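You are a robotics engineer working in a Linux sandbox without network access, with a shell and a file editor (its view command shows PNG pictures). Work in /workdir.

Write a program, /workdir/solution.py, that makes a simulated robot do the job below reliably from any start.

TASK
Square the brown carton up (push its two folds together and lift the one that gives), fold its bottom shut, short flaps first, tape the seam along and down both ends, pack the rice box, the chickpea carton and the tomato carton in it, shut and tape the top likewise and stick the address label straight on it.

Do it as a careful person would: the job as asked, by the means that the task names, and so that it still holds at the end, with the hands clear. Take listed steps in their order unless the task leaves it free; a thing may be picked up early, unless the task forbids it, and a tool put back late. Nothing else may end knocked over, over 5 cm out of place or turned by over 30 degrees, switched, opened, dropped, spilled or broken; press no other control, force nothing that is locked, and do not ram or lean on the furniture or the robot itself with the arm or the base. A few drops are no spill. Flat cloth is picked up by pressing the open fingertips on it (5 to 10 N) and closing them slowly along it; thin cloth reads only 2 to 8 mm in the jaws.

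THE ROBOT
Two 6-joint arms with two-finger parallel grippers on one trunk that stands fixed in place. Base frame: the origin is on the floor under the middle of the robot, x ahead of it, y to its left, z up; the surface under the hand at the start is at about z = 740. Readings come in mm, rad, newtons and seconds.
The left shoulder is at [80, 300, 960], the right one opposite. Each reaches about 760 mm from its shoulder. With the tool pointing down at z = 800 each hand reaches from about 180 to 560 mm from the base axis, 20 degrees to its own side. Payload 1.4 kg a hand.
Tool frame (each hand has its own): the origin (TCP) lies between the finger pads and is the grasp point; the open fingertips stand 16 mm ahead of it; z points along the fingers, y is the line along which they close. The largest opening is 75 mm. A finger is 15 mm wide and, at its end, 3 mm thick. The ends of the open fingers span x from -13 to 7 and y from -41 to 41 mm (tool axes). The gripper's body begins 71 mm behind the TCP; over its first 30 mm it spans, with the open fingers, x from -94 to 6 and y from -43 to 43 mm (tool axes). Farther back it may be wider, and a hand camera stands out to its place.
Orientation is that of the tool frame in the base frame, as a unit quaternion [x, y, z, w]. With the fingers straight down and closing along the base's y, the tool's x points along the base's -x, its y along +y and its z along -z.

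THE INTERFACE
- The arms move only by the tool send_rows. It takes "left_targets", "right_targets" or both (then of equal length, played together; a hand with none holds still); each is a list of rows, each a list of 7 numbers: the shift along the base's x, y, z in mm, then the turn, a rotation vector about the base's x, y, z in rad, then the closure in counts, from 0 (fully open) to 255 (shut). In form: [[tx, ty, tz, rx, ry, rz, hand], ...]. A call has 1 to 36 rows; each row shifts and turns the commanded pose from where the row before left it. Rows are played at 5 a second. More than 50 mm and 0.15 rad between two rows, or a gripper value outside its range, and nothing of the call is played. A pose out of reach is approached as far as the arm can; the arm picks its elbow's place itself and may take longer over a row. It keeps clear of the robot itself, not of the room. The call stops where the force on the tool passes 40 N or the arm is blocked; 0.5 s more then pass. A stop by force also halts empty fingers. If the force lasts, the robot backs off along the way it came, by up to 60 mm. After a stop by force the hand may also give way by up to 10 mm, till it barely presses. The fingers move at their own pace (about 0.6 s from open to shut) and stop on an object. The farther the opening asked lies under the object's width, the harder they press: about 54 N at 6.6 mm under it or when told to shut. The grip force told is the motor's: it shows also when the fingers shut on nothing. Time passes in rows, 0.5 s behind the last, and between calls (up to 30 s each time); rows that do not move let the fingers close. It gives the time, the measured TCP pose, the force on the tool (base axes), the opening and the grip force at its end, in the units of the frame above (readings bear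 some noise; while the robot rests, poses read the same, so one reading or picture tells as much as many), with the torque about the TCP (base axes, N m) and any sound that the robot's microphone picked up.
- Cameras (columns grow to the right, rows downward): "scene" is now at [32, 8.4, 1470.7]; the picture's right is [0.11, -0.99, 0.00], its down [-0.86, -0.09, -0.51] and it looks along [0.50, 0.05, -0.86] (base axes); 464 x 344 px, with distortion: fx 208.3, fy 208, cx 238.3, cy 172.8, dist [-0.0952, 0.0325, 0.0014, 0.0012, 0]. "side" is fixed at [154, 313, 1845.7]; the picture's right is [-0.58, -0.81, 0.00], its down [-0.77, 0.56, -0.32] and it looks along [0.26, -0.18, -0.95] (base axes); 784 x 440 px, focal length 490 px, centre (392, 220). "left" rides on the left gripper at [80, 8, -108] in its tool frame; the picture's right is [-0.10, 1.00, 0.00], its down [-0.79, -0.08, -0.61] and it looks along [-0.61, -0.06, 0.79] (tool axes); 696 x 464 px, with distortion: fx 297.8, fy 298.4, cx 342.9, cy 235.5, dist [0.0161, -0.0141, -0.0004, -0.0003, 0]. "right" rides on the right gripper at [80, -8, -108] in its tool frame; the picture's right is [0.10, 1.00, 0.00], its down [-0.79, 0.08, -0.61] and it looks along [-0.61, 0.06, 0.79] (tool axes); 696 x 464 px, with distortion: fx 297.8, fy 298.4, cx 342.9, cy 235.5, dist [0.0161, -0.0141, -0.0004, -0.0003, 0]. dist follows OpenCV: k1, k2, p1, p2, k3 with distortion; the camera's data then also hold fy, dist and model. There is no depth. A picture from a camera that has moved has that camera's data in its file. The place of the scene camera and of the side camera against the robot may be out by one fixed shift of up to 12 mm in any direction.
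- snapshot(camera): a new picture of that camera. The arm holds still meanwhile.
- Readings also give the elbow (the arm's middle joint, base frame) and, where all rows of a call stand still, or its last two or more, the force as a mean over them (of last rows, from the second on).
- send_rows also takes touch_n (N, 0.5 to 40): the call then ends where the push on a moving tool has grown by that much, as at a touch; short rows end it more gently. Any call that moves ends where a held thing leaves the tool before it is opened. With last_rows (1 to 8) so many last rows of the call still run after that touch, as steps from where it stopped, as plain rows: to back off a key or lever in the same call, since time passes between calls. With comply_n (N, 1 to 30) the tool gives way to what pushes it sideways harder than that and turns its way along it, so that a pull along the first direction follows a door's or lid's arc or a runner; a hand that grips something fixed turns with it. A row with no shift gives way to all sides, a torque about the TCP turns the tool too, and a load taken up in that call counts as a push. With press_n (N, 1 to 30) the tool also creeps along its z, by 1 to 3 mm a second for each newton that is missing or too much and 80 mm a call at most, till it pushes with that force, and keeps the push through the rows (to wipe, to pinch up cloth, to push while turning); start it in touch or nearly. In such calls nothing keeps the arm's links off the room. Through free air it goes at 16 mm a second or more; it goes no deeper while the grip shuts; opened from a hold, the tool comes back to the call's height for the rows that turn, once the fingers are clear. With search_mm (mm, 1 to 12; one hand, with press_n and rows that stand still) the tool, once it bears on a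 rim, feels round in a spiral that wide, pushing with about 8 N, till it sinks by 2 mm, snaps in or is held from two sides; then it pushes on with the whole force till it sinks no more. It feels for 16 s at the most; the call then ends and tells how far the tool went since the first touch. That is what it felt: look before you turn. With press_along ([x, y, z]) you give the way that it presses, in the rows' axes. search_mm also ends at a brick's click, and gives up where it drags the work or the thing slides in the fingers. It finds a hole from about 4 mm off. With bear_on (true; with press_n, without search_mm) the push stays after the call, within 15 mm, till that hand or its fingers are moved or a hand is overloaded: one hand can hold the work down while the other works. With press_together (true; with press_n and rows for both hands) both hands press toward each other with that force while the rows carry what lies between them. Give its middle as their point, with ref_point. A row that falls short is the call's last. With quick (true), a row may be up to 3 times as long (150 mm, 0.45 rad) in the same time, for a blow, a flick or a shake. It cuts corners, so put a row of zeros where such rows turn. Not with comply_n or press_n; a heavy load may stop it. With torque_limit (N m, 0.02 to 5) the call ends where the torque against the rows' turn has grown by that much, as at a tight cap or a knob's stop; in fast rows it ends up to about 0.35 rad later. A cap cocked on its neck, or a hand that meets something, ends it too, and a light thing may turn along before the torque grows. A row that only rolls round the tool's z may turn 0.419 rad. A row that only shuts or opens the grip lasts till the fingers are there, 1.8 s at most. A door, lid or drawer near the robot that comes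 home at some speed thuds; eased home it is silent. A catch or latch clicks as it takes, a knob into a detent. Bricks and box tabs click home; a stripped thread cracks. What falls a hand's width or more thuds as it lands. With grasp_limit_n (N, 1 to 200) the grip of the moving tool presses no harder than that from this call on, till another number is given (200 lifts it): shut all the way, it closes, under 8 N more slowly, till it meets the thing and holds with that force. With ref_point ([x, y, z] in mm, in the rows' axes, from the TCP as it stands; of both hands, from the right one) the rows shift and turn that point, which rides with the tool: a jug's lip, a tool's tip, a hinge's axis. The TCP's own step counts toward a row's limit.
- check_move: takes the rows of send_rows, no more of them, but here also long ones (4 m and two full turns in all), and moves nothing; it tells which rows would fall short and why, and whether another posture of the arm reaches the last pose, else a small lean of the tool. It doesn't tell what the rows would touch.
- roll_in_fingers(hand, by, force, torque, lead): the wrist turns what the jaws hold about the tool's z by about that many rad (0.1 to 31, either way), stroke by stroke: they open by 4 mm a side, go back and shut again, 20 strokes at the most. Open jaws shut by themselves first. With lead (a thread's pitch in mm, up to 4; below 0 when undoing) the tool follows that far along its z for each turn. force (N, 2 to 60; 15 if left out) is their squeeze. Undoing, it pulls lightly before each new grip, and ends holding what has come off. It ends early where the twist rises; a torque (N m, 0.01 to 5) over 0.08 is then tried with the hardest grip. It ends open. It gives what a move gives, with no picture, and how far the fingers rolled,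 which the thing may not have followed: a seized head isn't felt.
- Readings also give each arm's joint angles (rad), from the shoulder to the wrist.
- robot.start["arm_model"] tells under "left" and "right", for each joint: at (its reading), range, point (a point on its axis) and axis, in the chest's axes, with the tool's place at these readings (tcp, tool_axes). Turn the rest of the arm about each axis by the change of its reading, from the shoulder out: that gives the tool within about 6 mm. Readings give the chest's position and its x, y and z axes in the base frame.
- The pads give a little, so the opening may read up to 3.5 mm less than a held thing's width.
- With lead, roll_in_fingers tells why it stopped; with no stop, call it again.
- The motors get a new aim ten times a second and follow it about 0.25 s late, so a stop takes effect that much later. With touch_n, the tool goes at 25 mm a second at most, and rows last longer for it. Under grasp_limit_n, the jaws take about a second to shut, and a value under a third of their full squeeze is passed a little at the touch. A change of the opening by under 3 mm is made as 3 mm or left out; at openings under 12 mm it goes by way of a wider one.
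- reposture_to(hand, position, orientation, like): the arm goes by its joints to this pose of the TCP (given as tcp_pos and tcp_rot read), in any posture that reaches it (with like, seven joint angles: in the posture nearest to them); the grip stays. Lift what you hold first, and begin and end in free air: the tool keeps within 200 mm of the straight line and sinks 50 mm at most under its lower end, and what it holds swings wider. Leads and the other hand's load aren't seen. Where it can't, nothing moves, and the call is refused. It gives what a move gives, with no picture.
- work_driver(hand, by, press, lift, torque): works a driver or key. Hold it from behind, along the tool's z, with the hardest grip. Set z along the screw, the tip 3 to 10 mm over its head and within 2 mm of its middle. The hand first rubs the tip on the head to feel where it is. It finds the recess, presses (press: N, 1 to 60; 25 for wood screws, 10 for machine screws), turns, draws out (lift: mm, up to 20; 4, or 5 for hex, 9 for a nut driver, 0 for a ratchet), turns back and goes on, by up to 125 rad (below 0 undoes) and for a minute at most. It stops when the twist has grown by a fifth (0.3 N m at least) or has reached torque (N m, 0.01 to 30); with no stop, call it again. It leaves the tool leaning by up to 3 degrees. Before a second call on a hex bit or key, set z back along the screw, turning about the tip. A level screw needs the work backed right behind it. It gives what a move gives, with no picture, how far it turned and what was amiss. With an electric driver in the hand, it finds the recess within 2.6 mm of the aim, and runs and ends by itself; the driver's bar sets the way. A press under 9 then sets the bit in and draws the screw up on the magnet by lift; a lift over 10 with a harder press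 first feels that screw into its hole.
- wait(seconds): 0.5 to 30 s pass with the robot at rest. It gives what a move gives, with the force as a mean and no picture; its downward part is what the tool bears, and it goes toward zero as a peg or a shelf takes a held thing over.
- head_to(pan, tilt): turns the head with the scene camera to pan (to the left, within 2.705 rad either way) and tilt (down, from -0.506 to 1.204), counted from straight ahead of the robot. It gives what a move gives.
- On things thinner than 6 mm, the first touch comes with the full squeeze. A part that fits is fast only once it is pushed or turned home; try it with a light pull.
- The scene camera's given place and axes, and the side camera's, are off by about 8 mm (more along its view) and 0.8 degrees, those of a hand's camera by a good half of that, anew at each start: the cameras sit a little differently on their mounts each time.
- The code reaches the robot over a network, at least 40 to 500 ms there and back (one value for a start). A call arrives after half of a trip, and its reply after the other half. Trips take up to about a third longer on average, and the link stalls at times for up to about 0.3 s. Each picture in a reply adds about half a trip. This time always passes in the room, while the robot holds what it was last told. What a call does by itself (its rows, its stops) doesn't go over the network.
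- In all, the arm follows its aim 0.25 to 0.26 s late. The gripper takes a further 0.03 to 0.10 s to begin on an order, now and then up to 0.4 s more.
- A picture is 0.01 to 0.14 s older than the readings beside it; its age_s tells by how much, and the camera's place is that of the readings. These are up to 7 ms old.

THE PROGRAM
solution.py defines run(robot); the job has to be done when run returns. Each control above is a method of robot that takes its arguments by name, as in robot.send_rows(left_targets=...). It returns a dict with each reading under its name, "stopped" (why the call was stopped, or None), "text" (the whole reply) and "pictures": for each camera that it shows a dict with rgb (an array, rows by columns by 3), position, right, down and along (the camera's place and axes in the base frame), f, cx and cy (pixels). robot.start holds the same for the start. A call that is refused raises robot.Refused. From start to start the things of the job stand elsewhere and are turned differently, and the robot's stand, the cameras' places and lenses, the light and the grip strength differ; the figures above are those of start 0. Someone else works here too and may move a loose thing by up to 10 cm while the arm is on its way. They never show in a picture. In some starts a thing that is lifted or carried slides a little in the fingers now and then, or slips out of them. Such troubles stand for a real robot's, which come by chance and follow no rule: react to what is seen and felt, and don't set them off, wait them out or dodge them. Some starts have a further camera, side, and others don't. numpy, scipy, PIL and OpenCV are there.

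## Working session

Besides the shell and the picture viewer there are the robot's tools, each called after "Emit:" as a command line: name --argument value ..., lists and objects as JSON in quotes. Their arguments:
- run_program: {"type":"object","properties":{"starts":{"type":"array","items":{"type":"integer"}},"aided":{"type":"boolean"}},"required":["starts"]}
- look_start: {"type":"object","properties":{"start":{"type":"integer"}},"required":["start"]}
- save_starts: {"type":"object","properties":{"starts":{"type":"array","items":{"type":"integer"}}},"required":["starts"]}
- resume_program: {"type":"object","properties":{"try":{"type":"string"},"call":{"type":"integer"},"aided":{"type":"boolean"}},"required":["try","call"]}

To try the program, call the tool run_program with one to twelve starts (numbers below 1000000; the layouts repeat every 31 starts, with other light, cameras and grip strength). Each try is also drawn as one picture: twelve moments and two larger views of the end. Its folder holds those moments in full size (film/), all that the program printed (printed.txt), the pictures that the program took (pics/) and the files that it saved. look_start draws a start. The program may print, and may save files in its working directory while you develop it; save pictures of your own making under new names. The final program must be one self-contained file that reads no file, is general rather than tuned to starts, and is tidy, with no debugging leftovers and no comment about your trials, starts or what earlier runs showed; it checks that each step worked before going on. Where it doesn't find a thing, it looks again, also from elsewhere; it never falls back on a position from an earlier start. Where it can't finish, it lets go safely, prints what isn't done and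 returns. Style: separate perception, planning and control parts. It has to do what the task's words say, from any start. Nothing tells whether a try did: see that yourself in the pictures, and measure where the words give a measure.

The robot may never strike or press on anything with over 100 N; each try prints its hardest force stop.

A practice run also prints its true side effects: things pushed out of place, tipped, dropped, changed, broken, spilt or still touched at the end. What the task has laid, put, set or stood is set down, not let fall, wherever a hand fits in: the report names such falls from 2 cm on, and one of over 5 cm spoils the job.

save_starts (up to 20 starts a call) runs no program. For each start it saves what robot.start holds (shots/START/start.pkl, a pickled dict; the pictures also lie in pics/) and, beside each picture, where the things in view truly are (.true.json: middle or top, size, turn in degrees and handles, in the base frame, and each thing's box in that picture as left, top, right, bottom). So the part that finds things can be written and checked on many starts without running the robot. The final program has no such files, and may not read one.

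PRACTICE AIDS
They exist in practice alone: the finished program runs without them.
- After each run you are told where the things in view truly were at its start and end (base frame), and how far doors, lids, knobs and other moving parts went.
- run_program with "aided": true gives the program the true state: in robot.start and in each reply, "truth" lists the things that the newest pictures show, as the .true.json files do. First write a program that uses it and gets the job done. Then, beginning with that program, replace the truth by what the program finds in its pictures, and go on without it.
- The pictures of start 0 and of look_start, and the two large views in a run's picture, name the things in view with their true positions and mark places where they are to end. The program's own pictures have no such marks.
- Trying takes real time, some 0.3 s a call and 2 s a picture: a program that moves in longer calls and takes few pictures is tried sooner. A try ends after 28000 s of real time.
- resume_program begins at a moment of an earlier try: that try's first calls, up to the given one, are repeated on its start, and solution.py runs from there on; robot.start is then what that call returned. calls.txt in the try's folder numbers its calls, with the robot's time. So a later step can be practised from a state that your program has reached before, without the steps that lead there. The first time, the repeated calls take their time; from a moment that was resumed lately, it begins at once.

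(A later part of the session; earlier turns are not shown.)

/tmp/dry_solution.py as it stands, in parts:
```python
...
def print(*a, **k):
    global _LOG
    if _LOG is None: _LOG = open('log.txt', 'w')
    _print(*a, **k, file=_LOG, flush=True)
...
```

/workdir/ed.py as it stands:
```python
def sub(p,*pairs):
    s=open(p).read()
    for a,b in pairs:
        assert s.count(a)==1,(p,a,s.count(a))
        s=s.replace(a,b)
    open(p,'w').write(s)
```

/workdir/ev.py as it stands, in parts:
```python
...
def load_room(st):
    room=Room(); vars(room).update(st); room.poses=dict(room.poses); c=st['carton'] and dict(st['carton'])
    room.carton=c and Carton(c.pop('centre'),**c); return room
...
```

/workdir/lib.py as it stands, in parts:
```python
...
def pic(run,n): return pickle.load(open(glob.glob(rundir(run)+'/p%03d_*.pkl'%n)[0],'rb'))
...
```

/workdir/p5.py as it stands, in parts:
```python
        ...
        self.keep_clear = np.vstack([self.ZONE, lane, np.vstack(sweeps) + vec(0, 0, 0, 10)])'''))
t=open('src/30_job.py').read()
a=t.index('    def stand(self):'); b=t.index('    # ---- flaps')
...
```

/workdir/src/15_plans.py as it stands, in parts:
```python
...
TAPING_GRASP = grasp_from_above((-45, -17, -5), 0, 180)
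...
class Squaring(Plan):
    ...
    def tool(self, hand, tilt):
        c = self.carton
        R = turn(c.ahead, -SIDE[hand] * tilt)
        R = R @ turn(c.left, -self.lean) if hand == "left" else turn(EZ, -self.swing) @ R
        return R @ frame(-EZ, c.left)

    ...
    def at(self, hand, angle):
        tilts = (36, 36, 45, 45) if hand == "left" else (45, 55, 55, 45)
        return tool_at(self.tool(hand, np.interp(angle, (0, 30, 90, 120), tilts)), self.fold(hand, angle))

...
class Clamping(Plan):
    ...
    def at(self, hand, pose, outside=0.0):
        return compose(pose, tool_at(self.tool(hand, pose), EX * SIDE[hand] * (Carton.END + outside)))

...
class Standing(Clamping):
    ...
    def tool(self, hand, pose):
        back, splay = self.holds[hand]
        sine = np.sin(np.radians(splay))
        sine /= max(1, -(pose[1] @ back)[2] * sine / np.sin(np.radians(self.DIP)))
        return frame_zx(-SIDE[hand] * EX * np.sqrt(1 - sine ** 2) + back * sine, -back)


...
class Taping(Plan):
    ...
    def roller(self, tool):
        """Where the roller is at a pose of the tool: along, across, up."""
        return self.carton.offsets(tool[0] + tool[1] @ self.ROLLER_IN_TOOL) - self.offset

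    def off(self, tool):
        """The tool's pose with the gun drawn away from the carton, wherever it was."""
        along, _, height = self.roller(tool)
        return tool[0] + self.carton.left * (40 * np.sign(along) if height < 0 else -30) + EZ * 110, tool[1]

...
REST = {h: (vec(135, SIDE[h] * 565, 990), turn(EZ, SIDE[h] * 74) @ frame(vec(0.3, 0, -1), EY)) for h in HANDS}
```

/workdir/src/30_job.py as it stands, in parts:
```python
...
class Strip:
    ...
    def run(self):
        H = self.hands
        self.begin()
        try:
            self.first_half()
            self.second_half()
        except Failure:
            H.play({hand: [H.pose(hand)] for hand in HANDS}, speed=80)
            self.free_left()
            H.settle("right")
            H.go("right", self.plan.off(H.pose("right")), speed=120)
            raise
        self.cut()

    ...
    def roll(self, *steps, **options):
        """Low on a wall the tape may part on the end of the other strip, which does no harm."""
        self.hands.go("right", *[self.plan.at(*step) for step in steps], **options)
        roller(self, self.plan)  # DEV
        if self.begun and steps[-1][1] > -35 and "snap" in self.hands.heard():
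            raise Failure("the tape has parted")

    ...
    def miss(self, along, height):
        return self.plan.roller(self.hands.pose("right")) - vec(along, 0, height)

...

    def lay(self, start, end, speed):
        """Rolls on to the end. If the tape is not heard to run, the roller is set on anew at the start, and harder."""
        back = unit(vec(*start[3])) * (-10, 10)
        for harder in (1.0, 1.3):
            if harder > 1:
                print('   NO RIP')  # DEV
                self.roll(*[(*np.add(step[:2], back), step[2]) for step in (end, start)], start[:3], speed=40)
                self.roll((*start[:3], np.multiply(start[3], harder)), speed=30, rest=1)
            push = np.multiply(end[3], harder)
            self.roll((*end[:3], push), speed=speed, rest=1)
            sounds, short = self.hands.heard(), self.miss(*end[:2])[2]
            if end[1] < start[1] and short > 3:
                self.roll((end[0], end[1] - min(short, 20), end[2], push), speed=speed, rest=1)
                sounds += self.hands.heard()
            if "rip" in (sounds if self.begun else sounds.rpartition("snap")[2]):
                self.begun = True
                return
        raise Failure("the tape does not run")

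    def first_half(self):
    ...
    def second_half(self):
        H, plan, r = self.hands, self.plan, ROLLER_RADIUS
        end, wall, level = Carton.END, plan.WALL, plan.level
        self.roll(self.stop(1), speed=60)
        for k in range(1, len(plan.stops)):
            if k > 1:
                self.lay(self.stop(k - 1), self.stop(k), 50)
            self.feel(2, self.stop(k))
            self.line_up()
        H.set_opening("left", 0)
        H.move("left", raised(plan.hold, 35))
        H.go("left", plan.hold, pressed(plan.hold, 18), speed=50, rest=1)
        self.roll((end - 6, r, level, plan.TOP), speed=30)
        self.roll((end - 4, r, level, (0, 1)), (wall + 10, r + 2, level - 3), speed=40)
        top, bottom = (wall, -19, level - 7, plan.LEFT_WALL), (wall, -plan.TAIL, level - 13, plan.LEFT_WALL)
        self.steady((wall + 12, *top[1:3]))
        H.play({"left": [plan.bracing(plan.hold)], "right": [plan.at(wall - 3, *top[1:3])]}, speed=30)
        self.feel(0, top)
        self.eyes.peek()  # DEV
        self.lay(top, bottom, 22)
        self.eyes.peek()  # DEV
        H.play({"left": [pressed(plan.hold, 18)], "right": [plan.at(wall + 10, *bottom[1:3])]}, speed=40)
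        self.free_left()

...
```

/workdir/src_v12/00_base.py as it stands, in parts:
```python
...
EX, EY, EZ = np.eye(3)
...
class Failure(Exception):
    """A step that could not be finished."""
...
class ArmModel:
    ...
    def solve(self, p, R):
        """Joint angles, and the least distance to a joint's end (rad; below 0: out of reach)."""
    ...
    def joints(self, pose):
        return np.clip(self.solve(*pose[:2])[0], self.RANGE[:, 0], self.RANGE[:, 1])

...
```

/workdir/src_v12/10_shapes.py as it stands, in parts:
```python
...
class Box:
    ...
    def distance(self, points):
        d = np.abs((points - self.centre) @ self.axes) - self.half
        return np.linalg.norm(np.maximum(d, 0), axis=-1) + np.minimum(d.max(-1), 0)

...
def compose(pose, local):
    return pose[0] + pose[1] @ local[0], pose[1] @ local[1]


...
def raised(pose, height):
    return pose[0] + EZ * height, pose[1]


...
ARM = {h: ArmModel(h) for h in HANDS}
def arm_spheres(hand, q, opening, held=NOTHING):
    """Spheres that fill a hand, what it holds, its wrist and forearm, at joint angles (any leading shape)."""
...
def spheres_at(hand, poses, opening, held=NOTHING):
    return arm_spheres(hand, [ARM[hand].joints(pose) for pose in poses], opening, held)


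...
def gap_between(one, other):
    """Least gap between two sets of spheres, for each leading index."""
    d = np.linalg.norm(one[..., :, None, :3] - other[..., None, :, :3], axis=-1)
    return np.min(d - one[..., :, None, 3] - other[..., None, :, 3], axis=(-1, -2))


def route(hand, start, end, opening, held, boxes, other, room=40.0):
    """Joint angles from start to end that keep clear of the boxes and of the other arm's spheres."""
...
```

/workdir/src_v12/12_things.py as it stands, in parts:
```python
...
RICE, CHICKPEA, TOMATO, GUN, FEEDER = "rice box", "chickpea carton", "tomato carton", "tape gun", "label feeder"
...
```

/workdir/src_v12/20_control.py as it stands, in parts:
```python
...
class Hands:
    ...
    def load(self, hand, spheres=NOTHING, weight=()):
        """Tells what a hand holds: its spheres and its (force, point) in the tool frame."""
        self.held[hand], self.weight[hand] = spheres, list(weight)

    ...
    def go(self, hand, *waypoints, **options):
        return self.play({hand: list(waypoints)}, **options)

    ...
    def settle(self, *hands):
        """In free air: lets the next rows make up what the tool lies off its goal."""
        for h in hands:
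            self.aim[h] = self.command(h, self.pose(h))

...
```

```bash
cd /workdir; sed -i "/print('      first', first)  # DEV/d" src/15_plans.py; awk '/^=== MARK/{k=$5} k==6' runs/093_start310/log.txt | grep -v picture | sed -E 's/ +/ /g' | cut -c1-210 | head -120
```

```text
=== MARK 170 step 6 tape the bottom t 405
 saw tape [ 564 -544 -87] [0.76, 0.68] 
 C=0 tip 90 [ 464.3 -103.8] 96.1 (50.0, 50.0) (3671 0.78 0.85) 
 plan Taking 0.65
173 t413.2 | r [545 -500 839] e[-1.1 1.5 -0.9] r[0 0 0] F[-1 1 1] o59.8 
 saw tape [ 559 -556 -91] [0.72, 0.87] ERR [-4.8 -6.2 -1.3] -2
175 t415.3 | r [543 -511 811] e[0.3 -0.5 1.2] r[0 0 0] F[1 0 1] o59.8 
 saw tape [ 560 -558 -91] [0.68, 0.84] ERR [-4.4 -7.6 1.7] -3
177 t417.3 | r [543 -512 801] e[-0.4 1.5 1.2] r[0 0 0] F[-3 2 1] o59.8 
178 t420.2 | r [542 -512 759] e[0. 0. 0.] r[0 0 0] F[-1 0 0] o59.8 TOUCH2r
 table felt -0.5
179 t421.3 | r [543 -512 765] e[1.6 -0.7 -0.6] r[0 0 0] F[-2 0 -1] o59.8 
180 t423.4 | r [543 -512 765] e[0.4 0.5 -1.6] r[0 0 0] F[-2 1 0] o21.9 
181 t424.9 | r [547 -519 842] e[-2. 7.3 -6.4] r[2 1 0] F[-3 1 -4] o21.9 
 plan Taping 0.78
182 t433.8 | r [586 -510 1016] e[-1.8 2.1 -22.3] r[2 4 0] F[1 0 -4] o21.9 
183 t435.1 | r [593 -393 1010] e[-2.2 3.8 -22.4] r[2 4 0] F[3 0 -5] o21.9 
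184 t436.6 | r [594 -393 968] e[-3.2 -2.5 -20.1] r[1 4 0] F[0 0 -4] o21.8 
185 t438.5 | r [592 -392 934] e[0. 0. 0.] r[0 0 0] F[0 0 0] o21.8 TOUCH2r
 roller [-207.7 95.1 -175.8] off [ 0. 0. 16.2]
 ROLLER seen [-225.7 96.6 -175.8] 0.82 true [-214.2 95.9 -174.7] carton off [-4.5 -3.3] 0.4
187 t442.3 | r [496 -354 1142] e[-0.3 -0.9 -15.7] r[0 4 -1] F[0 0 -5] o21.8 
188 t448.9 | l [458 -41 1018] e[-1.9 -2.8 -0. ] r[0 0 0] F[-1 1 -1] o74.6 
189 t452.0 | l [448 -30 925] e[11.7 -11.8 18.7] r[-5 -3 -1] F[-1 0 9] o74.1 
190 t453.3 | l [441 -20 913] e[17.4 -20.5 26.5] r[-8 -4 -2] F[-2 3 18] o74.0 
191 t454.4 | l [441 -20 912] e[17. -20.7 27.2] r[-8 -4 -2] F[1 4 21] o74.1 
192 t455.7 | r [494 -331 1133] e[-2.8 1.3 -22.7] r[0 5 1] F[0 1 -4] o21.8 
 roller [-156.7 -2.3 -1.3] off [18. -1.5 16.2]
 ROLLER seen [-146.2 -6.8 -1.3] 1.07 true [-144.6 -3. -2.3] carton off [-4.5 -3.3] 0.4
194 t457.9 | r [500 -341 1082] e[-3.7 2. -22.4] r[1 4 0] F[1 0 -4] o21.8 
 roller [-156.4 -1.2 -51.7] off [ 7.5 3. 16.2]
195 t459.7 | r [497 -313 1083] e[-1.5 -1.6 -22.2] r[-1 4 0] F[1 -3 -4] o21.8 
 roller [-134.9 1.5 -52. ] off [ 7.5 3. 16.2]
196 t461.4 | r [492 -295 1077] e[2. -21.8 -17.6] r[-8 2 -5] F[0 -6 -5] o21.8 
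 roller [-131.4 -2. -50.6] off [ 7.5 3. 16.2]
197 t464.1 | r [491 -291 1116] e[3.1 -23.5 -21.7] r[-8 2 -5] F[0 -7 -6] o21.8 heard: rip, rip
 roller [-134. -2. -16.3] off [11.6 3. 16.2]
198 t466.0 | r [496 -312 1130] e[-1.4 -3.8 -22.9] r[-1 4 -1] F[1 -2 -5] o21.8 
 roller [-137.5 -0.9 -4.4] off [11.6 3. 16.2]
199 t468.7 | r [493 -282 1156] e[-2. 1.9 -25.5] r[-1 5 1] F[1 -1 -3] o21.8 
 roller [-101.3 -1.2 19.3] off [11.6 3. 16.2]
200 t470.2 | r [493 -282 1142] e[-1.8 1.6 -14.8] r[0 3 0] F[0 0 -1] o21.8 
 roller [-100.3 6. 16.6] off [11.6 3. 16.2]
201 t472.7 | r [489 -291 1101] e[1.7 5.3 20.7] r[5 -4 0] F[0 2 4] o21.8 heard: rip
 roller [-106.6 -1.1 10. ] off [11.6 3. 16.2]
 ROLLER seen [-102.1 0.4 12. ] 1.04 true [-99. 6.6 12.6] carton off [-4.6 -6.4] 0.5
203 t477.0 | r [474 -173 1115] e[3.4 -0.1 22.1] r[2 -5 0] F[1 -1 3] o21.8 heard: rip, rip
 roller [-52.3 -0.6 7.2] off [ 7.1 1.5 14.2]
204 t478.9 | l [458 -43 999] e[2.9 1.5 -1.4] r[0 0 0] F[-2 2 -1] o74.6 
205 t485.2 | l [135 565 990] e[-1. 1.6 1.1] r[0 0 0] F[1 2 0] o74.6 
206 t489.2 | r [459 7 1074] e[-1.1 -0.8 -7. ] r[-3 1 -1] F[-1 -1 1] o21.8 heard: rip, rip
 roller [-29. -6.7 -10.5] off [ 7.1 1.5 14.2]
207 t490.3 | r [459 7 1074] e[-1.1 -0.6 -7. ] r[-3 1 -1] F[0 -1 -1] o21.8 
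 roller [-28.9 -6.5 -10.5] off [ 7.1 1.5 14.2]
208 t492.0 | r [459 7 1052] e[-0.2 -1.3 4.6] r[-6 -1 0] F[0 0 6] o21.8 heard: rip
 roller [-36.6 -1.8 8. ] off [ 7.1 1.5 -8.3]
 ROLLER seen [-42.6 5.7 12. ] 1.14 true [-39.4 10. 10.8] carton off [-4.8 -4.3] 0.5
210 t494.6 | r [445 67 1049] e[-1.6 -6.9 0.1] r[-9 0 -1] F[0 -2 5] o21.8 heard: rip, rip
 roller [ 7.8 -7. 11.2] off [ 13.1 -6. -12.4]
211 t495.7 | r [445 67 1049] e[-1.6 -6.8 0.1] r[-9 0 -1] F[0 -2 5] o21.8 
 roller [ 7.9 -7. 11.2] off [ 13.1 -6. -12.4]
 ROLLER seen [ 6.4 -5.5 12. ] 1.34 true [ 8.2 -1.6 11.4] carton off [-4.8 -4.3] 0.5
213 t499.2 | r [435 150 991] e[0.1 -4.2 -1.6] r[-11 1 -1] F[0 -2 5] o21.8 heard: rip, rip
 roller [60.7 -4.5 5.4] off [ 14.6 -7.5 -13.2]
214 t500.3 | r [435 150 991] e[0.1 -4.2 -1.5] r[-11 1 -1] F[-1 -2 4] o21.8 
 roller [60.7 -4.5 5.5] off [ 14.6 -7.5 -13.2]
 ROLLER seen [66.7 -3. 12. ] 1.33 true [68.6 0.2 12.8] carton off [-4.8 -4.4] 0.4
216 t503.3 | r [428 201 917] e[-0.6 0.6 -0.5] r[-13 0 -1] F[-1 -1 5] o21.9 heard: rip
 roller [109.2 -4.1 8.1] off [ 8.6 -9. -19.7]
217 t504.4 | r [428 201 917] e[-0.6 0.6 -0.7] r[-13 0 -1] F[1 -2 5] o21.9 
 roller [109.2 -4.1 7.9] off [ 8.6 -9. -19.7]
 ROLLER seen [119.7 -2.6 12. ] 1.11 true [120.1 1.7 10.8] carton off [-2.6 -4.3] 0.4
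219 t514.7 | l [518 -129 975] e[-0.1 -1.3 2.4] r[0 0 1] F[-2 3 0] o0.0 
220 t518.2 | l [478 -91 882] e[35.2 -36.7 48.4] r[-10 -12 -3] F[-1 1 16] o0.0 
221 t519.1 | r [426 198 913] e[-1.7 8.8 -9.4] r[0 1 2] F[-1 3 -4] o21.8 
 roller [130.4 4.4 -44.2] off [ -1.9 -10.5 -23.8]
222 t521.0 | r [424 227 938] e[-0.1 1.5 -11.2] r[1 1 0] F[-2 -5 -3] o21.8 
 roller [147.6 -1.3 14.4] off [ -1.9 -10.5 -23.8]
223 t522.5 | r [424 228 918] e[-0.3 2.4 -10.7] r[1 1 -1] F[1 1 -4] o21.8 
 roller [150.4 -1.8 -18.8] off [ -1.9 -10.5 -23.8]
224 t523.7 | r [424 228 918] e[-1. -1.8 -12.5] r[1 1 0] F[1 2 -4] o21.8 
 roller [146.3 -1.9 -20.2] off [ -1.9 -10.5 -23.8]
225 t525.0 | l [476 -76 877] e[37.9 -49.3 51.6] r[-12 -13 -4] F[0 -3 18] o0.0 | r [425 213 918] e[-0.8 -1.8 -11.5] r[1 1 0] F[1 4 -5] o21.8 
226 t526.5 | r [426 199 916] e[-0.8 8.7 -8.4] r[2 1 3] F[-1 6 -4] o21.8 heard: rip
 roller [127.2 -7.4 -17.9] off [ -1.9 -10.5 -23.8]
227 t527.8 | r [427 190 915] e[-3. 15.2 -10.9] r[2 1 5] F[-1 9 -5] o21.8 
 roller [133.4 -2.3 -17.9] off [-10.2 -10.5 -23.8]
228 t529.5 | r [428 184 903] e[-2.9 20.7 -6.6] r[0 1 7] F[-2 11 -3] o21.8 
 roller [136.2 3. -35.8] off [-12.3 -10.5 -23.8]
229 t531.3 | r [428 184 889] e[-2.9 21. -6.2] r[0 1 7] F[-3 8 -2] o21.8 
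 roller [136.4 3.6 -49.6] off [-12.3 -10.5 -23.8]
 NO RIP
230 t533.8 | r [426 206 918] e[-1.1 2.2 -11.6] r[1 1 1] F[0 4 -4] o21.8 
 roller [138.5 2.9 -21.8] off [-12.3 -10.5 -23.8]
231 t535.5 | r [428 183 915] e[-2. 20.4 -10.1] r[2 1 7] F[-3 7 -4] o21.8 
 roller [133.2 -0.2 -18.7] off [-12.3 -10.5 -23.8]
232 t537.0 | r [428 179 902] e[-2.7 23.9 -9.8] r[-1 1 8] F[-4 9 -3] o21.8 
 roller [133.1 2.1 -33.6] off [-12.3 -10.5 -23.8]
233 t538.7 | r [428 179 886] e[-2.3 23.7 -6.5] r[0 1 8] F[-3 7 -2] o21.8 
 roller [132.9 2.1 -47.3] off [-12.3 -10.5 -23.8]
234 t540.6 | l [513 -127 928] e[3.8 -6.7 9.7] r[-2 -2 -1] F[-1 1 1] o0.0 | r [426 203 888] e[-1.4 0.5 -11.5] r[1 1 1] F[-1 0 -3] o21.8 
235 t542.2 | l [513 -127 973] e[-0.6 -2.2 0.1] r[0 0 -1] F[2 -2 1] o0.0 
236 t550.6 | l [135 565 990] e[-0.8 4.8 0. ] r[0 0 0] F[0 1 1] o0.0 
237 t552.3 | r [421 242 997] e[0.9 -0.5 -5.2] r[2 1 0] F[-1 -2 -5] o21.8 heard: snap
!!! Failure('the tape does not run')
238 t553.9 | r [402 238 1037] e[-0.3 -0.5 -9.5] r[1 1 0] F[1 5 -4] o21.8 
!!! 2742, in exp
 steps(Job(robot), tries=1 if DRY else 3)
 ~~~~~^^^^^^^^^^^^^^^^^^^^^^^^^^^^^^^^^^^
 File "solution.py", line 2735, in steps
 mark(J, k, name); J.persist(step, tries)
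 ~~~~~~~~~^^^^^^^^^^^^^
 File "solution.py", line 1857, in persist
 self.let_go()
 ~~~~~~~~~~~^^
 File "solution.py", line 1870, in let_go
 self.put(hand, self.holding[hand][2])
 ~~~~~~~~^^^^^^^^^^^^^^^^^^^^^^^^^^^^^
 File "solution.py", line 1957, in put
 H.move(hand, raised(tool, 65))
```

```bash
cd /workdir; tail -8 runs/093_start310/log.txt | cut -c1-200; grep -n "^class Taping" -A75 src/15_plans.py; grep -n "^def route" -A52 src/10_shapes.py; tail -c 1500 runs/093_start310/printed.txt; ls runs/093_start310/ | head -30
```

```text
    ~~~~~~~~^^^^^^^^^^^^^^^^^^^^^^^^^^^^^
  File "solution.py", line 1957, in put
    H.move(hand, raised(tool, 65))
    ~~~~~~^^^^^^^^^^^^^^^^^^^^^^^^
  File "solution.py", line 1795, in move
    raise Failure("no free way for the %s hand" % hand)
<run_path>.Failure: no free way for the right hand

585:class Taping(Plan):
586-    """The gun's roller goes up the right wall, along the seam and down the left wall; the left hand steadies the carton."""
587-    WALL, TAIL, FIRST_NOSE = Carton.END + ROLLER_RADIUS, 50.0, -18.0
588-    RIGHT_WALL, TOP, LEFT_WALL = (7.0, 0), (0, 9.0), (-7.0, 0)  # the roller's push to the left and down
589-    PLACES = [((462, -112), 95.5), ((480, -100), 98), ((490, -90), 100)]
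590-    ROLLER_IN_TOOL = compose(inverse(TAPING_GRASP), (ROLLER, np.eye(3)))[0]
591-    USUAL_OFFSET = (0.0, 0.0, 10.0)  # where the readings put the roller less where it is: along, across, up
592-
593-    def __init__(self, room):
594-        self.room, self.carton = room, room.carton
595-        self.offset = vec(*self.USUAL_OFFSET)
596-        self.gun = room.spheres(GUN, inverse(TAPING_GRASP))
597-        self.ahead = self.choose((0, 30, 60, 90), lambda c: min(1, reach("right", [self.beside(-35, c)]) / 0.15) - c / 1000)
598-        self.level, self.hold = self.beyond_gun()
599-        self.stops = [(-40, 0), (-40, 58), (15, 58), (62, (58 + self.level) / 2), (Carton.END - 14, self.level)]  # along, nose
600-        first = [self.at(-self.WALL - 20, height, self.FIRST_NOSE) for height in (-self.TAIL, 25)]
601-        top = [self.at(along, ROLLER_RADIUS, nose) for along, nose in self.stops]
602-        self.fit = min(self.fit, fitness("right", first + top, 24, room.boxes("carton", GUN), self.gun),
603-                       reach("left", [self.on_seam(80, 56), self.on_seam(0, 40)]) / 0.2)
604-
605-    def at(self, along, height, nose, press=(0, 0)):
606-        """A waypoint by the roller's place, the nose's angle from straight down, and the push to the left and down."""
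607-        c = self.carton
608-        u = -EZ * np.cos(np.radians(nose)) - c.left * np.sin(np.radians(nose))
609-        R = np.column_stack([u, np.cross(-c.ahead, u), -c.ahead])
610-        gun = tool_at(R, c.point(*(vec(along, 0, c.rim + height) + self.offset)), ROLLER)
611-        return compose(gun, TAPING_GRASP) + ([(c.left * press[0] - EZ * press[1], self.ROLLER_IN_TOOL)],)
612-
613-    def beside(self, height, ahead=None):
614-        """The waypoint with the roller at a height over the table, to the right of the carton."""
615-        p, R, _ = self.at(-self.WALL - 75, TABLE + ROLLER_RADIUS + height - self.carton.rim, self.FIRST_NOSE)
616-        return p + self.carton.ahead * (self.ahead if ahead is None else ahead), R
617-
618-    def roller(self, tool):
619-        """Where the roller is at a pose of the tool: along, across, up."""
620-        return self.carton.offsets(tool[0] + tool[1] @ self.ROLLER_IN_TOOL) - self.offset
621-
622-    def off(self, tool):
623-        """The tool's pose with the gun drawn away from the carton, wherever it was."""
624-        along, _, height = self.roller(tool)
625-        return tool[0] + self.carton.left * (40 * np.sign(along) if height < 0 else -30) + EZ * 110, tool[1]
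626-
627-    def on_seam(self, height, tilt):
628-        """The open left fingers, one on each long flap."""
629-        c = self.carton
630-        return tool_at(along_seam("left", c, tilt, 0), c.point(50, 0, c.rim + height))
631-
632-    def bracing(self, pose):
633-        """The waypoint at which the left fingertips hold the carton against the roller on the left wall."""
634-        return pose + ([(self.carton.left * 4 - EZ * 18, TIP)],)
635-
636-    def beyond_gun(self):
637-        """The nose's angle at the last corner, and the left fingertips on the far flap with the arm passing over the gun."""
638-        c, guns = self.carton, {}
639-        for level in (100, 94, 88, 82, 76):
640-            last = [self.at(Carton.END - 10, 25, level), self.at(self.WALL + 10, 14, level - 3),
641-                    self.at(self.WALL + 10, -self.TAIL - 5, level - 13)]
642-            aimed = ARM["right"].pushing(*self.at(self.WALL, -self.TAIL, level - 13, self.LEFT_WALL))
643-            guns[level] = (spheres_at("right", last, 24, self.gun), spheres_at("right", [aimed], 24)[0],
644-                           fitness("right", last, 24, self.room.boxes("carton", GUN), self.gun))
645-
646-        def pose(along, swing, lean, roll):
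647-            point = c.point(along, 55, c.rim)
648-            return tool_at(turn(EZ, swing) @ leaning("left", point, lean) @ turn(EZ, roll), point)
649-
650-        def score(choice):
651-            (gun, right, fit), hold = guns[choice[0]], pose(*choice[1:])
652-            fit = min(fit, reach("left", [hold, raised(hold, 35)]) / 0.25)
653-            if fit <= 0:
654-                return fit
655-            s, left = spheres_at("left", [hold, ARM["left"].pushing(*self.bracing(hold))], 0)
656-            return min(fit, clearance(s[2 * len(FINGER):], [c.body()]) / 20, (gap_between(s, gun).min() - 10) / 45,
657-                       (gap_between(left, right) - 25) / 45, gap_between(whole_arm("left", left), whole_arm("right", right)) / 40)
658-
659-        choice = self.choose(itertools.product(guns, (-40, -10, 20), (-20, 0), (25, 32, 39, 46), (45, 90)), score)
660-        self.choice = choice  # DEV
110:def route(hand, start, end, opening, held, boxes, other, room=40.0):
111-    """Joint angles from start to end that keep clear of the boxes and of the other arm's spheres."""
112-    def gaps(q):
113-        s = arm_spheres(hand, q, opening, held)
114-        return np.stack([np.min(b.distance(s[..., :3]) - s[..., 3], -1) for b in boxes] + [gap_between(s, other)], -1)
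115-
116-    def line(a, b):
117-        return np.linspace(a, b, int(np.abs(b - a).max() / 0.07) + 2)
118-
119-    limits, ends = ARM[hand].RANGE, np.array([start, end])
120-    at_ends = gaps(ends) - 2
121-
122-    def free(q):
123-        away = np.abs(q[:, None] - ends).max(-1)[..., None] * 60
124-        return np.all(gaps(q) >= np.minimum(room, np.min(at_ends + away, 1)), -1)
125-
126-    if free(line(start, end)).all():
127-        return line(start, end)[1:]
128-    rng = np.random.default_rng(0)
129-    around = start + (end - start) * rng.choice([0, 0.5, 1], (420, 1))
130-    nodes = around + rng.normal(size=(420, 6)) * vec(0.6, 0.6, 0.6, 1, 0.7, 0.7) * rng.uniform(0.1, 1, (420, 1))
131-    nodes = np.clip(nodes, limits[:, 0] + 0.12, limits[:, 1] - 0.12)
132-    arches = [ARM[hand].joints(raised(ARM[hand].place(q), height)) for q in np.linspace(start, end, 7) for height in (25, 50, 80, 120)]
133-    nodes = np.vstack([arches, nodes])
134-    nodes = np.vstack([ends, nodes[free(nodes)]])
135-    cost = np.linalg.norm((nodes[:, None] - nodes) * vec(1, 1, 1, 0.6, 0.5, 0.3), axis=-1) ** 1.2 + 0.15
136-    passed = set()
137-    for _ in range(600):
138-        before, path = dijkstra(cost, indices=1, return_predecessors=True)[1], [0]
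139-        if before[0] < 0:
140-            break
141-        while path[-1] != 1:
142-            path.append(before[path[-1]])
143-        for edge in zip(path, path[1:]):
144-            if edge not in passed and not free(line(nodes[edge[0]], nodes[edge[1]])).all():
145-                cost[edge] = cost[edge[::-1]] = 0
146-                break
147-            passed.add(edge)
148-        else:
149-            return np.vstack([line(nodes[i], nodes[j])[1:] for i, j in zip(path, path[1:])])
150-    return route(hand, start, end, opening, held, boxes, other, room - 15) if room > 20 else None
calls.txt
film
film.png
log.txt
p001_left.jpg
p001_left.pkl
p002_right.jpg
p002_right.pkl
p006_scene.jpg
p006_scene.pkl
p008_left.jpg
p008_left.pkl
p010_left.jpg
p010_left.pkl
p021_scene.jpg
p021_scene.pkl
p023_right.jpg
p023_right.pkl
p025_right.jpg
p025_right.pkl
p036_scene.jpg
p036_scene.pkl
p038_right.jpg
p038_right.pkl
p040_right.jpg
p040_right.pkl
p052_scene.jpg
p052_scene.pkl
p053_scene.jpg
p053_scene.pkl
```

View /workdir/runs/093_start310/film.png

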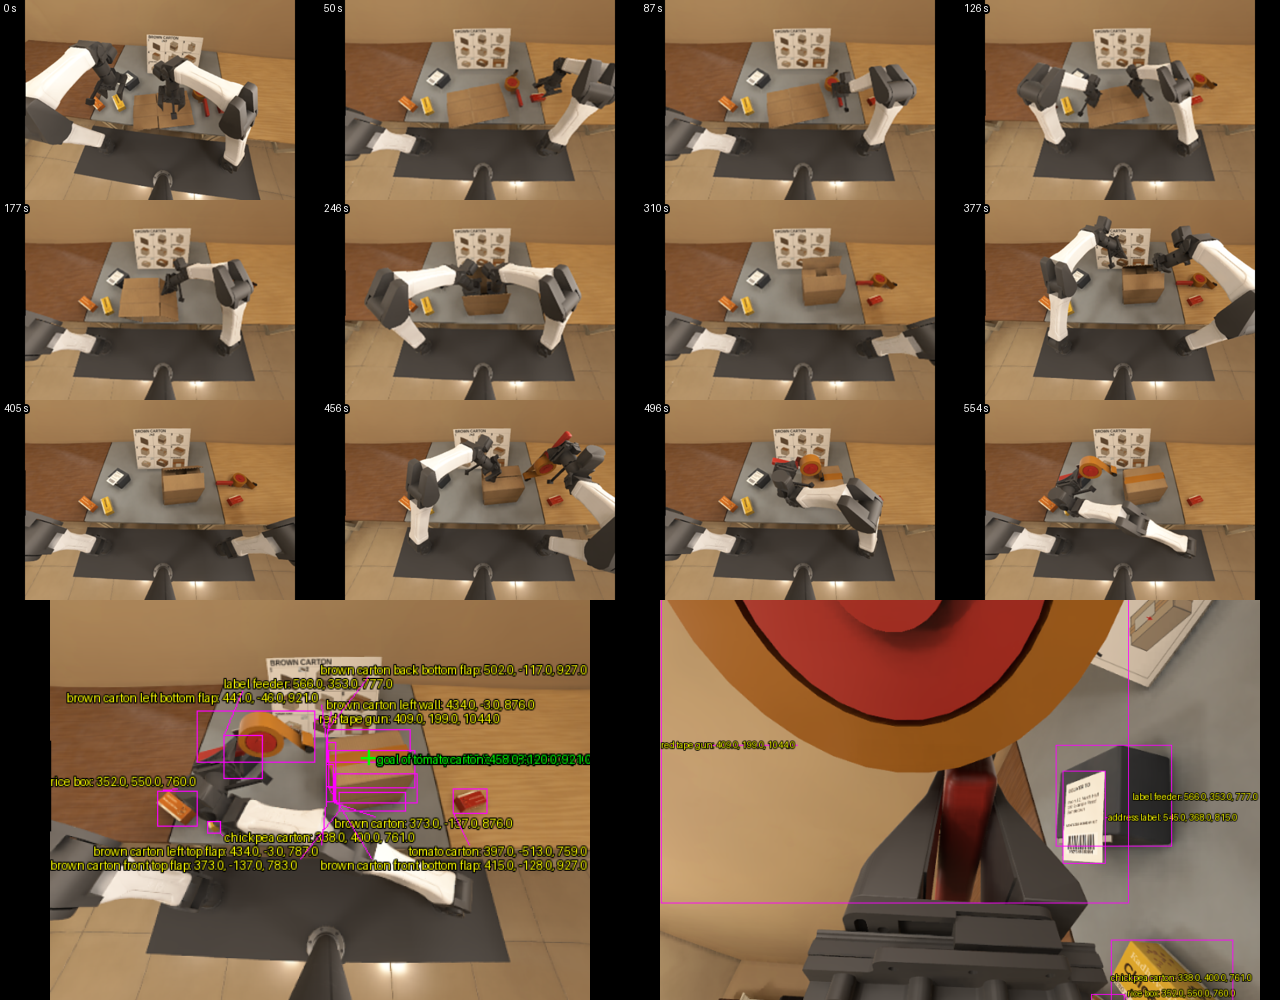

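```bash
cd /workdir; sed -n 60,109p src/10_shapes.py; sed -n 135,171p src/12_things.py; cat lib.py | head -20; cat > t91.py <<'EOF'
exec(open('/workdir/ev.py').read())
L=pickle.load(open('runs/093_start310/reads.pkl','rb')); d=pic('093_start310',218); room=load_room(d['room'])
held=d['held']['right']
for n,rd,aim,cl in L[-2:]:
    pose=(np.array(rd['right_tcp_pos']),Rot.from_quat(rd['right_tcp_rot']).as_matrix())
    q,m=ARM['right'].solve(*pose); print(n,pose[0],np.round(q,2).tolist(),m,rd['right_joint angles'])
    d2=pic('093_start310',176); r2=load_room(d2['room']); tool=raised(compose(r2.poses[GUN],TAPING_GRASP),65)
    left=spheres_at('left',[REST['left']],0)[0]
    boxes=room.boxes()
    s=arm_spheres('right',np.array([ARM['right'].joints(pose),ARM['right'].joints(tool)]),24,held)
    print(np.round([np.min(b.distance(s[...,:3])-s[...,3],-1) for b in boxes]).T, gap_between(s,left))
    import time; t=time.time(); r=route('right',ARM['right'].joints(pose),ARM['right'].joints(tool),24,held,boxes,left); print(None if r is None else len(r), time.time()-t)
EOF
python3 t91.py
```

```text
# Spheres (x, y, z, radius) in the tool frame; a finger's y counts outward from its pad.
FINGER = np.array([[1, 1.5, 14, 2], [-7, 2, 8, 2.5], [1, 4, 2, 5], [-15, 3, -3, 4], [-2, 7, -12, 8],
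                   [-22, 6, -14, 7], [-5, 11, -28, 11], [-26, 11, -30, 11], [-46, 9, -33, 10], [-66, 9, -43, 10],
                   [-84, 9, -47, 9], [-6, 13, -45, 12], [-30, 13, -46, 12], [-55, 13, -48, 11]], float)
PALM = np.array([[x, y, -65, 13] for x in (-7, -32, -56, -81) for y in (-30, 0, 30)]
                + [[-44, 0, z, 29] for z in (-95, -120, -145, -166)] + [[-80, 0, -88, 17]]
                + [[x, 0, -116, 9] for x in (0, 20, 40, 60)] + [[85, 0, -113, 19]], float)
NOTHING = np.zeros((0, 4))
ARM = {h: ArmModel(h) for h in HANDS}


def arm_spheres(hand, q, opening, held=NOTHING):
    """Spheres that fill a hand, what it holds, its wrist and forearm, at joint angles (any leading shape)."""
    p, R, elbow, j4, wrist = ARM[hand].links(q)
    outer = FINGER + vec(0, opening / 2, 0, 0)
    local = np.vstack([outer, outer * vec(1, -1, 1, 1), PALM, held])
    across = np.cross(EZ, wrist - ARM[hand].base)
    back = np.cross((wrist - j4) / 74, across / np.linalg.norm(across, axis=-1, keepdims=True))
    links = [wrist + 45 * back, wrist + 68 * back, (wrist + j4) / 2 + 35 * back] + \
            [j4 + (elbow - j4) * k for k in np.linspace(0, 1, 6)]
    centres = np.concatenate([p[..., None, :] + local[:, :3] @ np.swapaxes(R, -1, -2), np.stack(links, -2)], -2)
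    radii = np.concatenate([local[:, 3], [33, 33, 30, 42, 42, 42, 42, 45, 48]])
    return np.concatenate([centres, np.broadcast_to(radii[:, None], centres.shape[:-1] + (1,))], -1)


def spheres_at(hand, poses, opening, held=NOTHING):
    return arm_spheres(hand, [ARM[hand].joints(pose) for pose in poses], opening, held)


def whole_arm(hand, spheres):
    """The spheres of a hand and its forearm with those of the upper arm."""
    return np.vstack([spheres, np.linspace(spheres[-1], np.append(ARM[hand].base, 45), 6)[1:]])


def reach(hand, poses):
    """The least joint margin over these poses."""
    return min(ARM[hand].margin(*pose[:2]) for pose in poses)


def clearance(spheres, boxes):
    return min([np.min(b.distance(spheres[..., :3]) - spheres[..., 3]) for b in boxes] + [1e3])


def gap_between(one, other):
    """Least gap between two sets of spheres, for each leading index."""
    d = np.linalg.norm(one[..., :, None, :3] - other[..., None, :, :3], axis=-1)
    return np.min(d - one[..., :, None, 3] - other[..., None, :, 3], axis=(-1, -2))


    """Where everything is believed to be."""
    FIXED = [Box((800, 0, TABLE - 100), (1200, 2400, 200)), Box((0, 0, 850), (320, 830, 84)),
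             Box((0, 0, 1200), (70, 70, 700)), Box((60, 300, 930), (110, 110, 130)), Box((60, -300, 930), (110, 110, 130))]

    def __init__(self):
        self.poses = {}
        self.sizes = dict(ITEMS)  # length, width and height as each item lies
        self.carton = None
        self.edge = 250.0  # the table's front

    def imagined(self, carton, *without):
        """The room as it would be with that carton and without the named things."""
        room = copy.copy(self)
        room.carton, room.poses = carton, {name: pose for name, pose in self.poses.items() if name not in without}
        return room

    @property
    def carton_in_way(self):
        return self.carton is not None and not self.carton.flat

    def parts(self, name):
        return {GUN: GUN_PARTS, FEEDER: FEEDER_PARTS}.get(name) or [Box((0, 0, 0), self.sizes[name])]

    def boxes(self, *without):
        """The obstacles but for the named ones."""
        found = [part.moved(pose) for name, pose in self.poses.items() if name not in without for part in self.parts(name)]
        if "carton" not in without:
            found += self.carton.parts() if self.carton else [Box((600, 0, TABLE), (800, 1600, 160))]
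        back = Box((self.edge + 600, -50, TABLE + 200), (400, 560, 400))
        return found + [back] + self.FIXED[("table" in without):]

    def lay_on_side(self, name):
        length, width, height = self.sizes[name]
        self.sizes[name], self.poses[name] = (length, height, width), raised(self.poses[name], (width - height) / 2)

    def spheres(self, name, pose):
        return np.vstack([part.moved(pose).spheres() for part in self.parts(name)])
import glob,pickle,json,sys,os
for f in sorted(glob.glob('/workdir/src/*.py')): exec(compile(open(f).read(),f,'exec'))
from tools_mont import mont
np.set_printoptions(precision=1,suppress=True,linewidth=200)
def start(i): return pickle.load(open(f'/workdir/shots/{i}/start.pkl','rb'))
def truth(i):
    T={}
    for f in glob.glob(f'/workdir/shots/{i}/pics/*.true.json'):
        for t in json.load(open(f))['things']: T[t['name']]=t
    return T
def rundir(run): return sorted(glob.glob('/workdir/runs/*'))[-1] if run=='last' else glob.glob('/workdir/runs/%s*'%run)[0]
def pic(run,n): return pickle.load(open(glob.glob(rundir(run)+'/p%03d_*.pkl'%n)[0],'rb'))
def plots(series,cols=3,w=330,h=230,out='/workdir/v/a.png'):
    """series: list of (title, [(x,y),...])"""
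    rows=(len(series)+cols-1)//cols; im=np.full((rows*h,cols*w,3),255,np.uint8)
    C=[(200,0,0),(0,0,220),(0,150,0),(0,140,220),(150,0,150),(0,0,0)]
    for k,(t,xs) in enumerate(series):
        X=np.concatenate([x for x,y in xs]);Y=np.concatenate([y for x,y in xs]); x0,x1,y0,y1=X.min(),X.max()+1e-9,Y.min(),Y.max()+1e-9
        ox,oy=(k%cols)*w,(k//cols)*h
        P=lambda x,y:(int(ox+10+(x-x0)/(x1-x0)*(w-20)),int(oy+h-10-(y-y0)/(y1-y0)*(h-35)))
237 [421.6 241.1 992.2] [1.24, 1.27, 0.69, -0.35, 0.45, -1.58] 0.10220481046016915 [1.244, 1.274, 0.0, 0.693, -0.344, 2.69, -1.578]
[[172. 170. 232. 171. 497.  46. 154. 206.  82.  65.  81. 162.]
 [659. 692. 860. 733.  89. 170.  89.  63. 188. 388. 609. 160.]] [172.5 636.1]
None 12.379659652709961
238 [ 401.3  237.3 1027.3] [1.28, 1.16, 0.77, -0.3, 0.41, -1.57] 0.14947135435458164 [1.276, 1.164, 0.0, 0.77, -0.302, 2.726, -1.571]
[[212. 210. 261. 204. 509.  74. 176. 241. 108.  54.  74. 161.]
 [659. 692. 860. 733.  89. 170.  89.  63. 188. 388. 609. 160.]] [135.5 636.1]
None 12.177619695663452
```

```bash
cd /workdir; python3 - <<'EOF'
from ed import sub
sub('src/15_plans.py',('''        """The tool's pose with the gun drawn away from the carton, wherever it was."""
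        along, _, height = self.roller(tool)
        return tool[0] + self.carton.left * (40 * np.sign(along) if height < 0 else -30) + EZ * 110, tool[1]
''','''        """Waypoints that draw the gun away from the carton, wherever it was, and turn its nose down."""
        along, _, height = self.roller(tool)
        aside = 40 * np.sign(along) if height < 0 else -30
        lifted = tool[0] + self.carton.left * aside + EZ * 110, tool[1]
        return [lifted] + [self.at(along + aside, max(height + 110, 70), 20)] * int(along > -60)
'''))
sub('src/30_job.py',('''H.go("right", self.plan.off(H.pose("right")), speed=120)
''','''H.go("right", *self.plan.off(H.pose("right")), speed=120)
            H.settle("right")
'''),
('''    def lay(self, start, end, speed):
        """Rolls on to the end. If the tape is not heard to run, the roller is set on anew at the start, and harder."""''',
'''    def lay(self, start, end, speed, slack=False):
        """Rolls on to the end. If the tape is not heard to run, the roller is set on anew at the start, and harder.
        slack: the tape may have been drawn out already."""'''),
('''        raise Failure("the tape does not run")
''','''        if not slack:
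            raise Failure("the tape does not run")
'''),
('''        self.roll((end - 6, r, level, plan.TOP), speed=30)
        self.roll((end - 4''','''        if self.miss(end, r)[0] < -11:
            self.roll((end - 7, r, level, plan.TOP), speed=30)
        self.roll((end - 4'''),
('''self.lay(top, bottom, 22)''','''self.lay(top, bottom, 22, slack=True)'''))
EOF
grep -v picture runs/093_start331/log.txt | sed -E 's/ +/ /g' | cut -c1-170 | head -40; sed -n 62,188p src/15_plans.py
```

```text
=== MARK 0 step 0 find the things t 0
 mount left [ 1.5 6. -1.7 -0.2 0. 0. ] 0.44
 mount right [-2.3 -2.4 3.4 0. -0.1 -0.1] 0.6
 3 t 2.9 | l [135 565 990] e[0.6 0.4 0.1] r[0 0 0] F[0 1 0] o75.1 
 4 t 6.4 | r [135 -565 990] e[-0.2 -0.6 -0.1] r[0 0 0] F[0 -1 0] o75.1 
 mount scene [ 4.3 -4.6 0.1 -0.3 0.1 -0.1] 0.92
 flat carton [475. 43.6 85.7] 0.78 0.83
 saw tape [ 470 -337 -12] [0.46, 0.5] 
 saw labe [ 628 265 -124] [0.79, 0.9] ERR [-6.9 -2.3 0. ] -1
 saw rice [436 339 -9] [0.73, 0.48] ERR [ 6.7 1.6 -0. ] -3
 saw chic [ 481 256 -173] [0.79, 0.67] ERR [-0.5 4.2 -0. ] 1
 saw toma [ 360 -516 -96] [0.78, 0.51] ERR [ 4. 3.6 -0. ] 3
=== MARK 6 step 1 make room t 6
 plan Workplace 0.82
 workplace [472. -25. 90.]
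 plan Parking 0.0
!!! Failure('no way found for parking')
 C=0 tip 0 [475.2 43.7] 85.5 (4180 0.75 0.85) 
 plan Workplace 0.82
 workplace [472. -25. 90.]
 plan Parking 0.0
!!! Failure('no way found for parking')
 C=0 tip 0 [475.2 43.7] 85.6 (4171 0.75 0.83) 
 plan Workplace 0.82
 workplace [472. -25. 90.]
 plan Parking 0.0
!!! Failure('no way found for parking')
!!! m, name, working_grasps(room, name), keep_clear, for_now=True))
 ~~~~~~~~~~~~~^^^^^^^^^^^^^^^^^^^^^^^^^^^^^^^^^^^^^^^^^^^^^^^^^^^^^^^^^^^^^^^^^^^^^^^^^^^^^^^^^^^^^^^^^
 File "solution.py", line 1964, in relocate
 self.put(HAND_FOR[name], self.pick(name, planner).place)
 ~~~~~~~~~^^^^^^^^^^^^^^^
 File "solution.py", line 1914, in pick
 plan, tool = self.reach_for(name, planner)
 ~~~~~~~~~~~~~~^^^^^^^^^^^^^^^
 File "solution.py", line 1898, in reach_for
 plan = planner().checked()
 File "solution.py", line 986, in checked
 raise Failure("no way found for " + type(self).__name__.lower())
<run_path>.Failure: no way found for parking

def grasp_from_above(point, lean, yaw=0):
    """A tool pose in a lying thing's frame that closes across the thing's y; with no yaw the camera is towards -x."""
    return np.array(point, float), turn(EZ, yaw) @ turn(EY, -lean) @ frame(-EZ, EY)


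TAPING_GRASP = grasp_from_above((-45, -17, -5), 0, 180)


def grasps_of(room, name):
    if name == GUN:
        return [grasp_from_above((-80, -17, -3), lean) for lean in (10, 20, 30, 0)] + [TAPING_GRASP]
    return [grasp_from_above((0, 0, room.sizes[name][2] / 2 - 12), lean, yaw) for lean in (5, 15, 25, 35) for yaw in (0, 180)]


def grasp_fitness(room, name, pose, grasp):
    tool = compose(pose, grasp)
    others = room.boxes(name, "table") if room.carton_in_way else room.boxes(name, "table", "carton")
    return fitness(HAND_FOR[name], [tool, raised(tool, 60), drawn_back(tool, 60)], 75, others)


def best_fitness(room, name, pose, grasps):
    return max(grasp_fitness(room, name, pose, grasp) for grasp in grasps)


class Taking(Plan):
    def __init__(self, room, name, grasp):
        self.grasp, self.fit = grasp, grasp_fitness(room, name, room.poses[name], grasp)


class Moving(Plan):
    """A grasp that serves both where a thing is and where it is to go."""

    def __init__(self, room, name, place):
        self.place = place
        self.grasp = self.choose(grasps_of(room, name), lambda g: min(
            grasp_fitness(room, name, pose, g) for pose in (room.poses[name], place)))


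def working_grasps(room, name):
    """The grasps by which a thing can do its part."""
    if name == GUN:
        return [TAPING_GRASP]
    upright = room.imagined(Carton((450, 0), 90, tip=270, shut=1, short=Carton.SPREAD))
    return [option[1] for option in Packing.options(upright, name) if option[0] > 0.65]


def behind_resting_arm(box):
    x, y, _ = box.corners().T
    return np.any(x < np.abs(y) / 2 - 60)


class Parking(Plan):
    """The move to the nearest place that is clear of some spheres and where a working grasp is easy, or for now any."""

    def __init__(self, room, name, working, keep_clear, for_now=False):
        taking = best_fitness(room, name, room.poses[name], grasps_of(room, name))
        wishes = [(0.7, working, 25), (0.3, working, 25)]
        wishes += [(0.3, grasps_of(room, name), 25), (0.15, grasps_of(room, name), 14)] * for_now
        self.fit = 0.0
        for least, wanted, gap in wishes if taking > 0.05 else ():
            for place in self.places(room, name, least, wanted, keep_clear, gap):
                move = Moving(room, name, place)
                if move.fit > min(least, taking) / 2:
                    self.place, self.grasp, self.fit = place, move.grasp, move.fit
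                    return

    @staticmethod
    def places(room, name, least, wanted, keep_clear, gap):
        now, hand, others = room.poses[name], HAND_FOR[name], room.boxes(name, "table")
        places = [(vec(x, SIDE[hand] * y, now[0][2]), turn(EZ, yaw))
                  for x in range(280, 660, 20) for y in range(240, 740, 20) for yaw in range(-180, 180, 15)]
        for place in sorted(places, key=lambda p: np.linalg.norm(p[0] - now[0]) + 30 * np.linalg.norm(p[1] - now[1])):
            parts = [part.moved(place) for part in room.parts(name)]
            if parts[len(parts) // 2].corners()[:, 0].min() < room.edge + 10 or any(map(behind_resting_arm, parts)):
                continue
            grasps = [g for g in wanted if reach(hand, [compose(place, g)]) > 0.2 * least]
            if grasps and clearance(keep_clear, parts) >= gap and clearance(room.spheres(name, place), others) >= gap + 10 \
                    and best_fitness(room, name, place, grasps) > least:
                yield place


class Fetching(Plan):
    """Fingertips pressed on top of a thing slide it to where it can be grasped, by a wanted grasp if that can be."""
    PUSH, PULL = 12.0, 7.0

    def __init__(self, room, name, wanted):
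        hand, (p, R), part = HAND_FOR[name], room.poses[name], room.parts(name)[name == GUN]
        top, others = p + R @ (part.centre + EZ * part.half[2]), room.boxes(name, "table")
        lying = room.spheres(name, (p, R))

        def worth(shift):
            gap = clearance(lying + np.append(shift, 0) * vec(0.4, 0.7, 1)[:, None, None], others)
            if gap < min(10, clearance(lying, others)) or top[0] + shift[0] < min(top[0] - 1, room.edge + 90):
                return -1.0
            return min(0.7, gap / 60 + 0.3, max(best_fitness(room, name, (p + shift, R), wanted), best_fitness(
                room, name, (p + shift, R), grasps_of(room, name)) / 2)) - np.linalg.norm(shift) / 2000

        def path(choice):
            tool = leaning(hand, top, choice[0]) @ turn(EZ, choice[1])
            return [tool_at(tool, top + shift * k) for k in (0, 0.2, 0.6, 1.1)]

        shift = self.choose([turn(EZ, a) @ EX * d for a in range(90, 271, 15) for d in range(60, 320, 30)], worth)
        self.pull = unit(shift) * self.PULL - EZ * self.PUSH
        self.path = path(self.choose(itertools.product(range(0, 60, 5), (-90, 0, 90)), lambda c: min(0.6, fitness(
            hand, path(c) + [raised(path(c)[0], 50)], 0, others)) - c[0] / 300 + abs(c[1]) / 9000))


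# ---- opening the carton

class Dragging(Plan):
    """Two fingertips pressed on the flat carton slide it over the table; it stays behind them a little."""
    LAG = 12.0

    def __init__(self, room, goal):
        way = [between(room.carton, goal, k) for k in np.linspace(0, 1 + self.LAG / room.carton.distance(goal), 6)]
        boxes, self.paths = room.boxes("table", "carton"), {}
        for hand, spots in (("left", (70, 95, 40)), ("right", (-240, -265, -200))):
            def path(choice):
                points = [c.point(choice[0], -choice[1], TABLE + 12) for c in way]
                poses = [tool_at(leaning(hand, p, choice[2]), p) for p in points]
                return [raised(poses[0], 50)] + poses + [raised(poses[-1], 60)]

            self.paths[hand] = path(self.choose(itertools.product(spots, (0, 20, 35), (5, 12, 20)),
                                                lambda c: fitness(hand, path(c), 0, boxes) - c[2] / 200))
```

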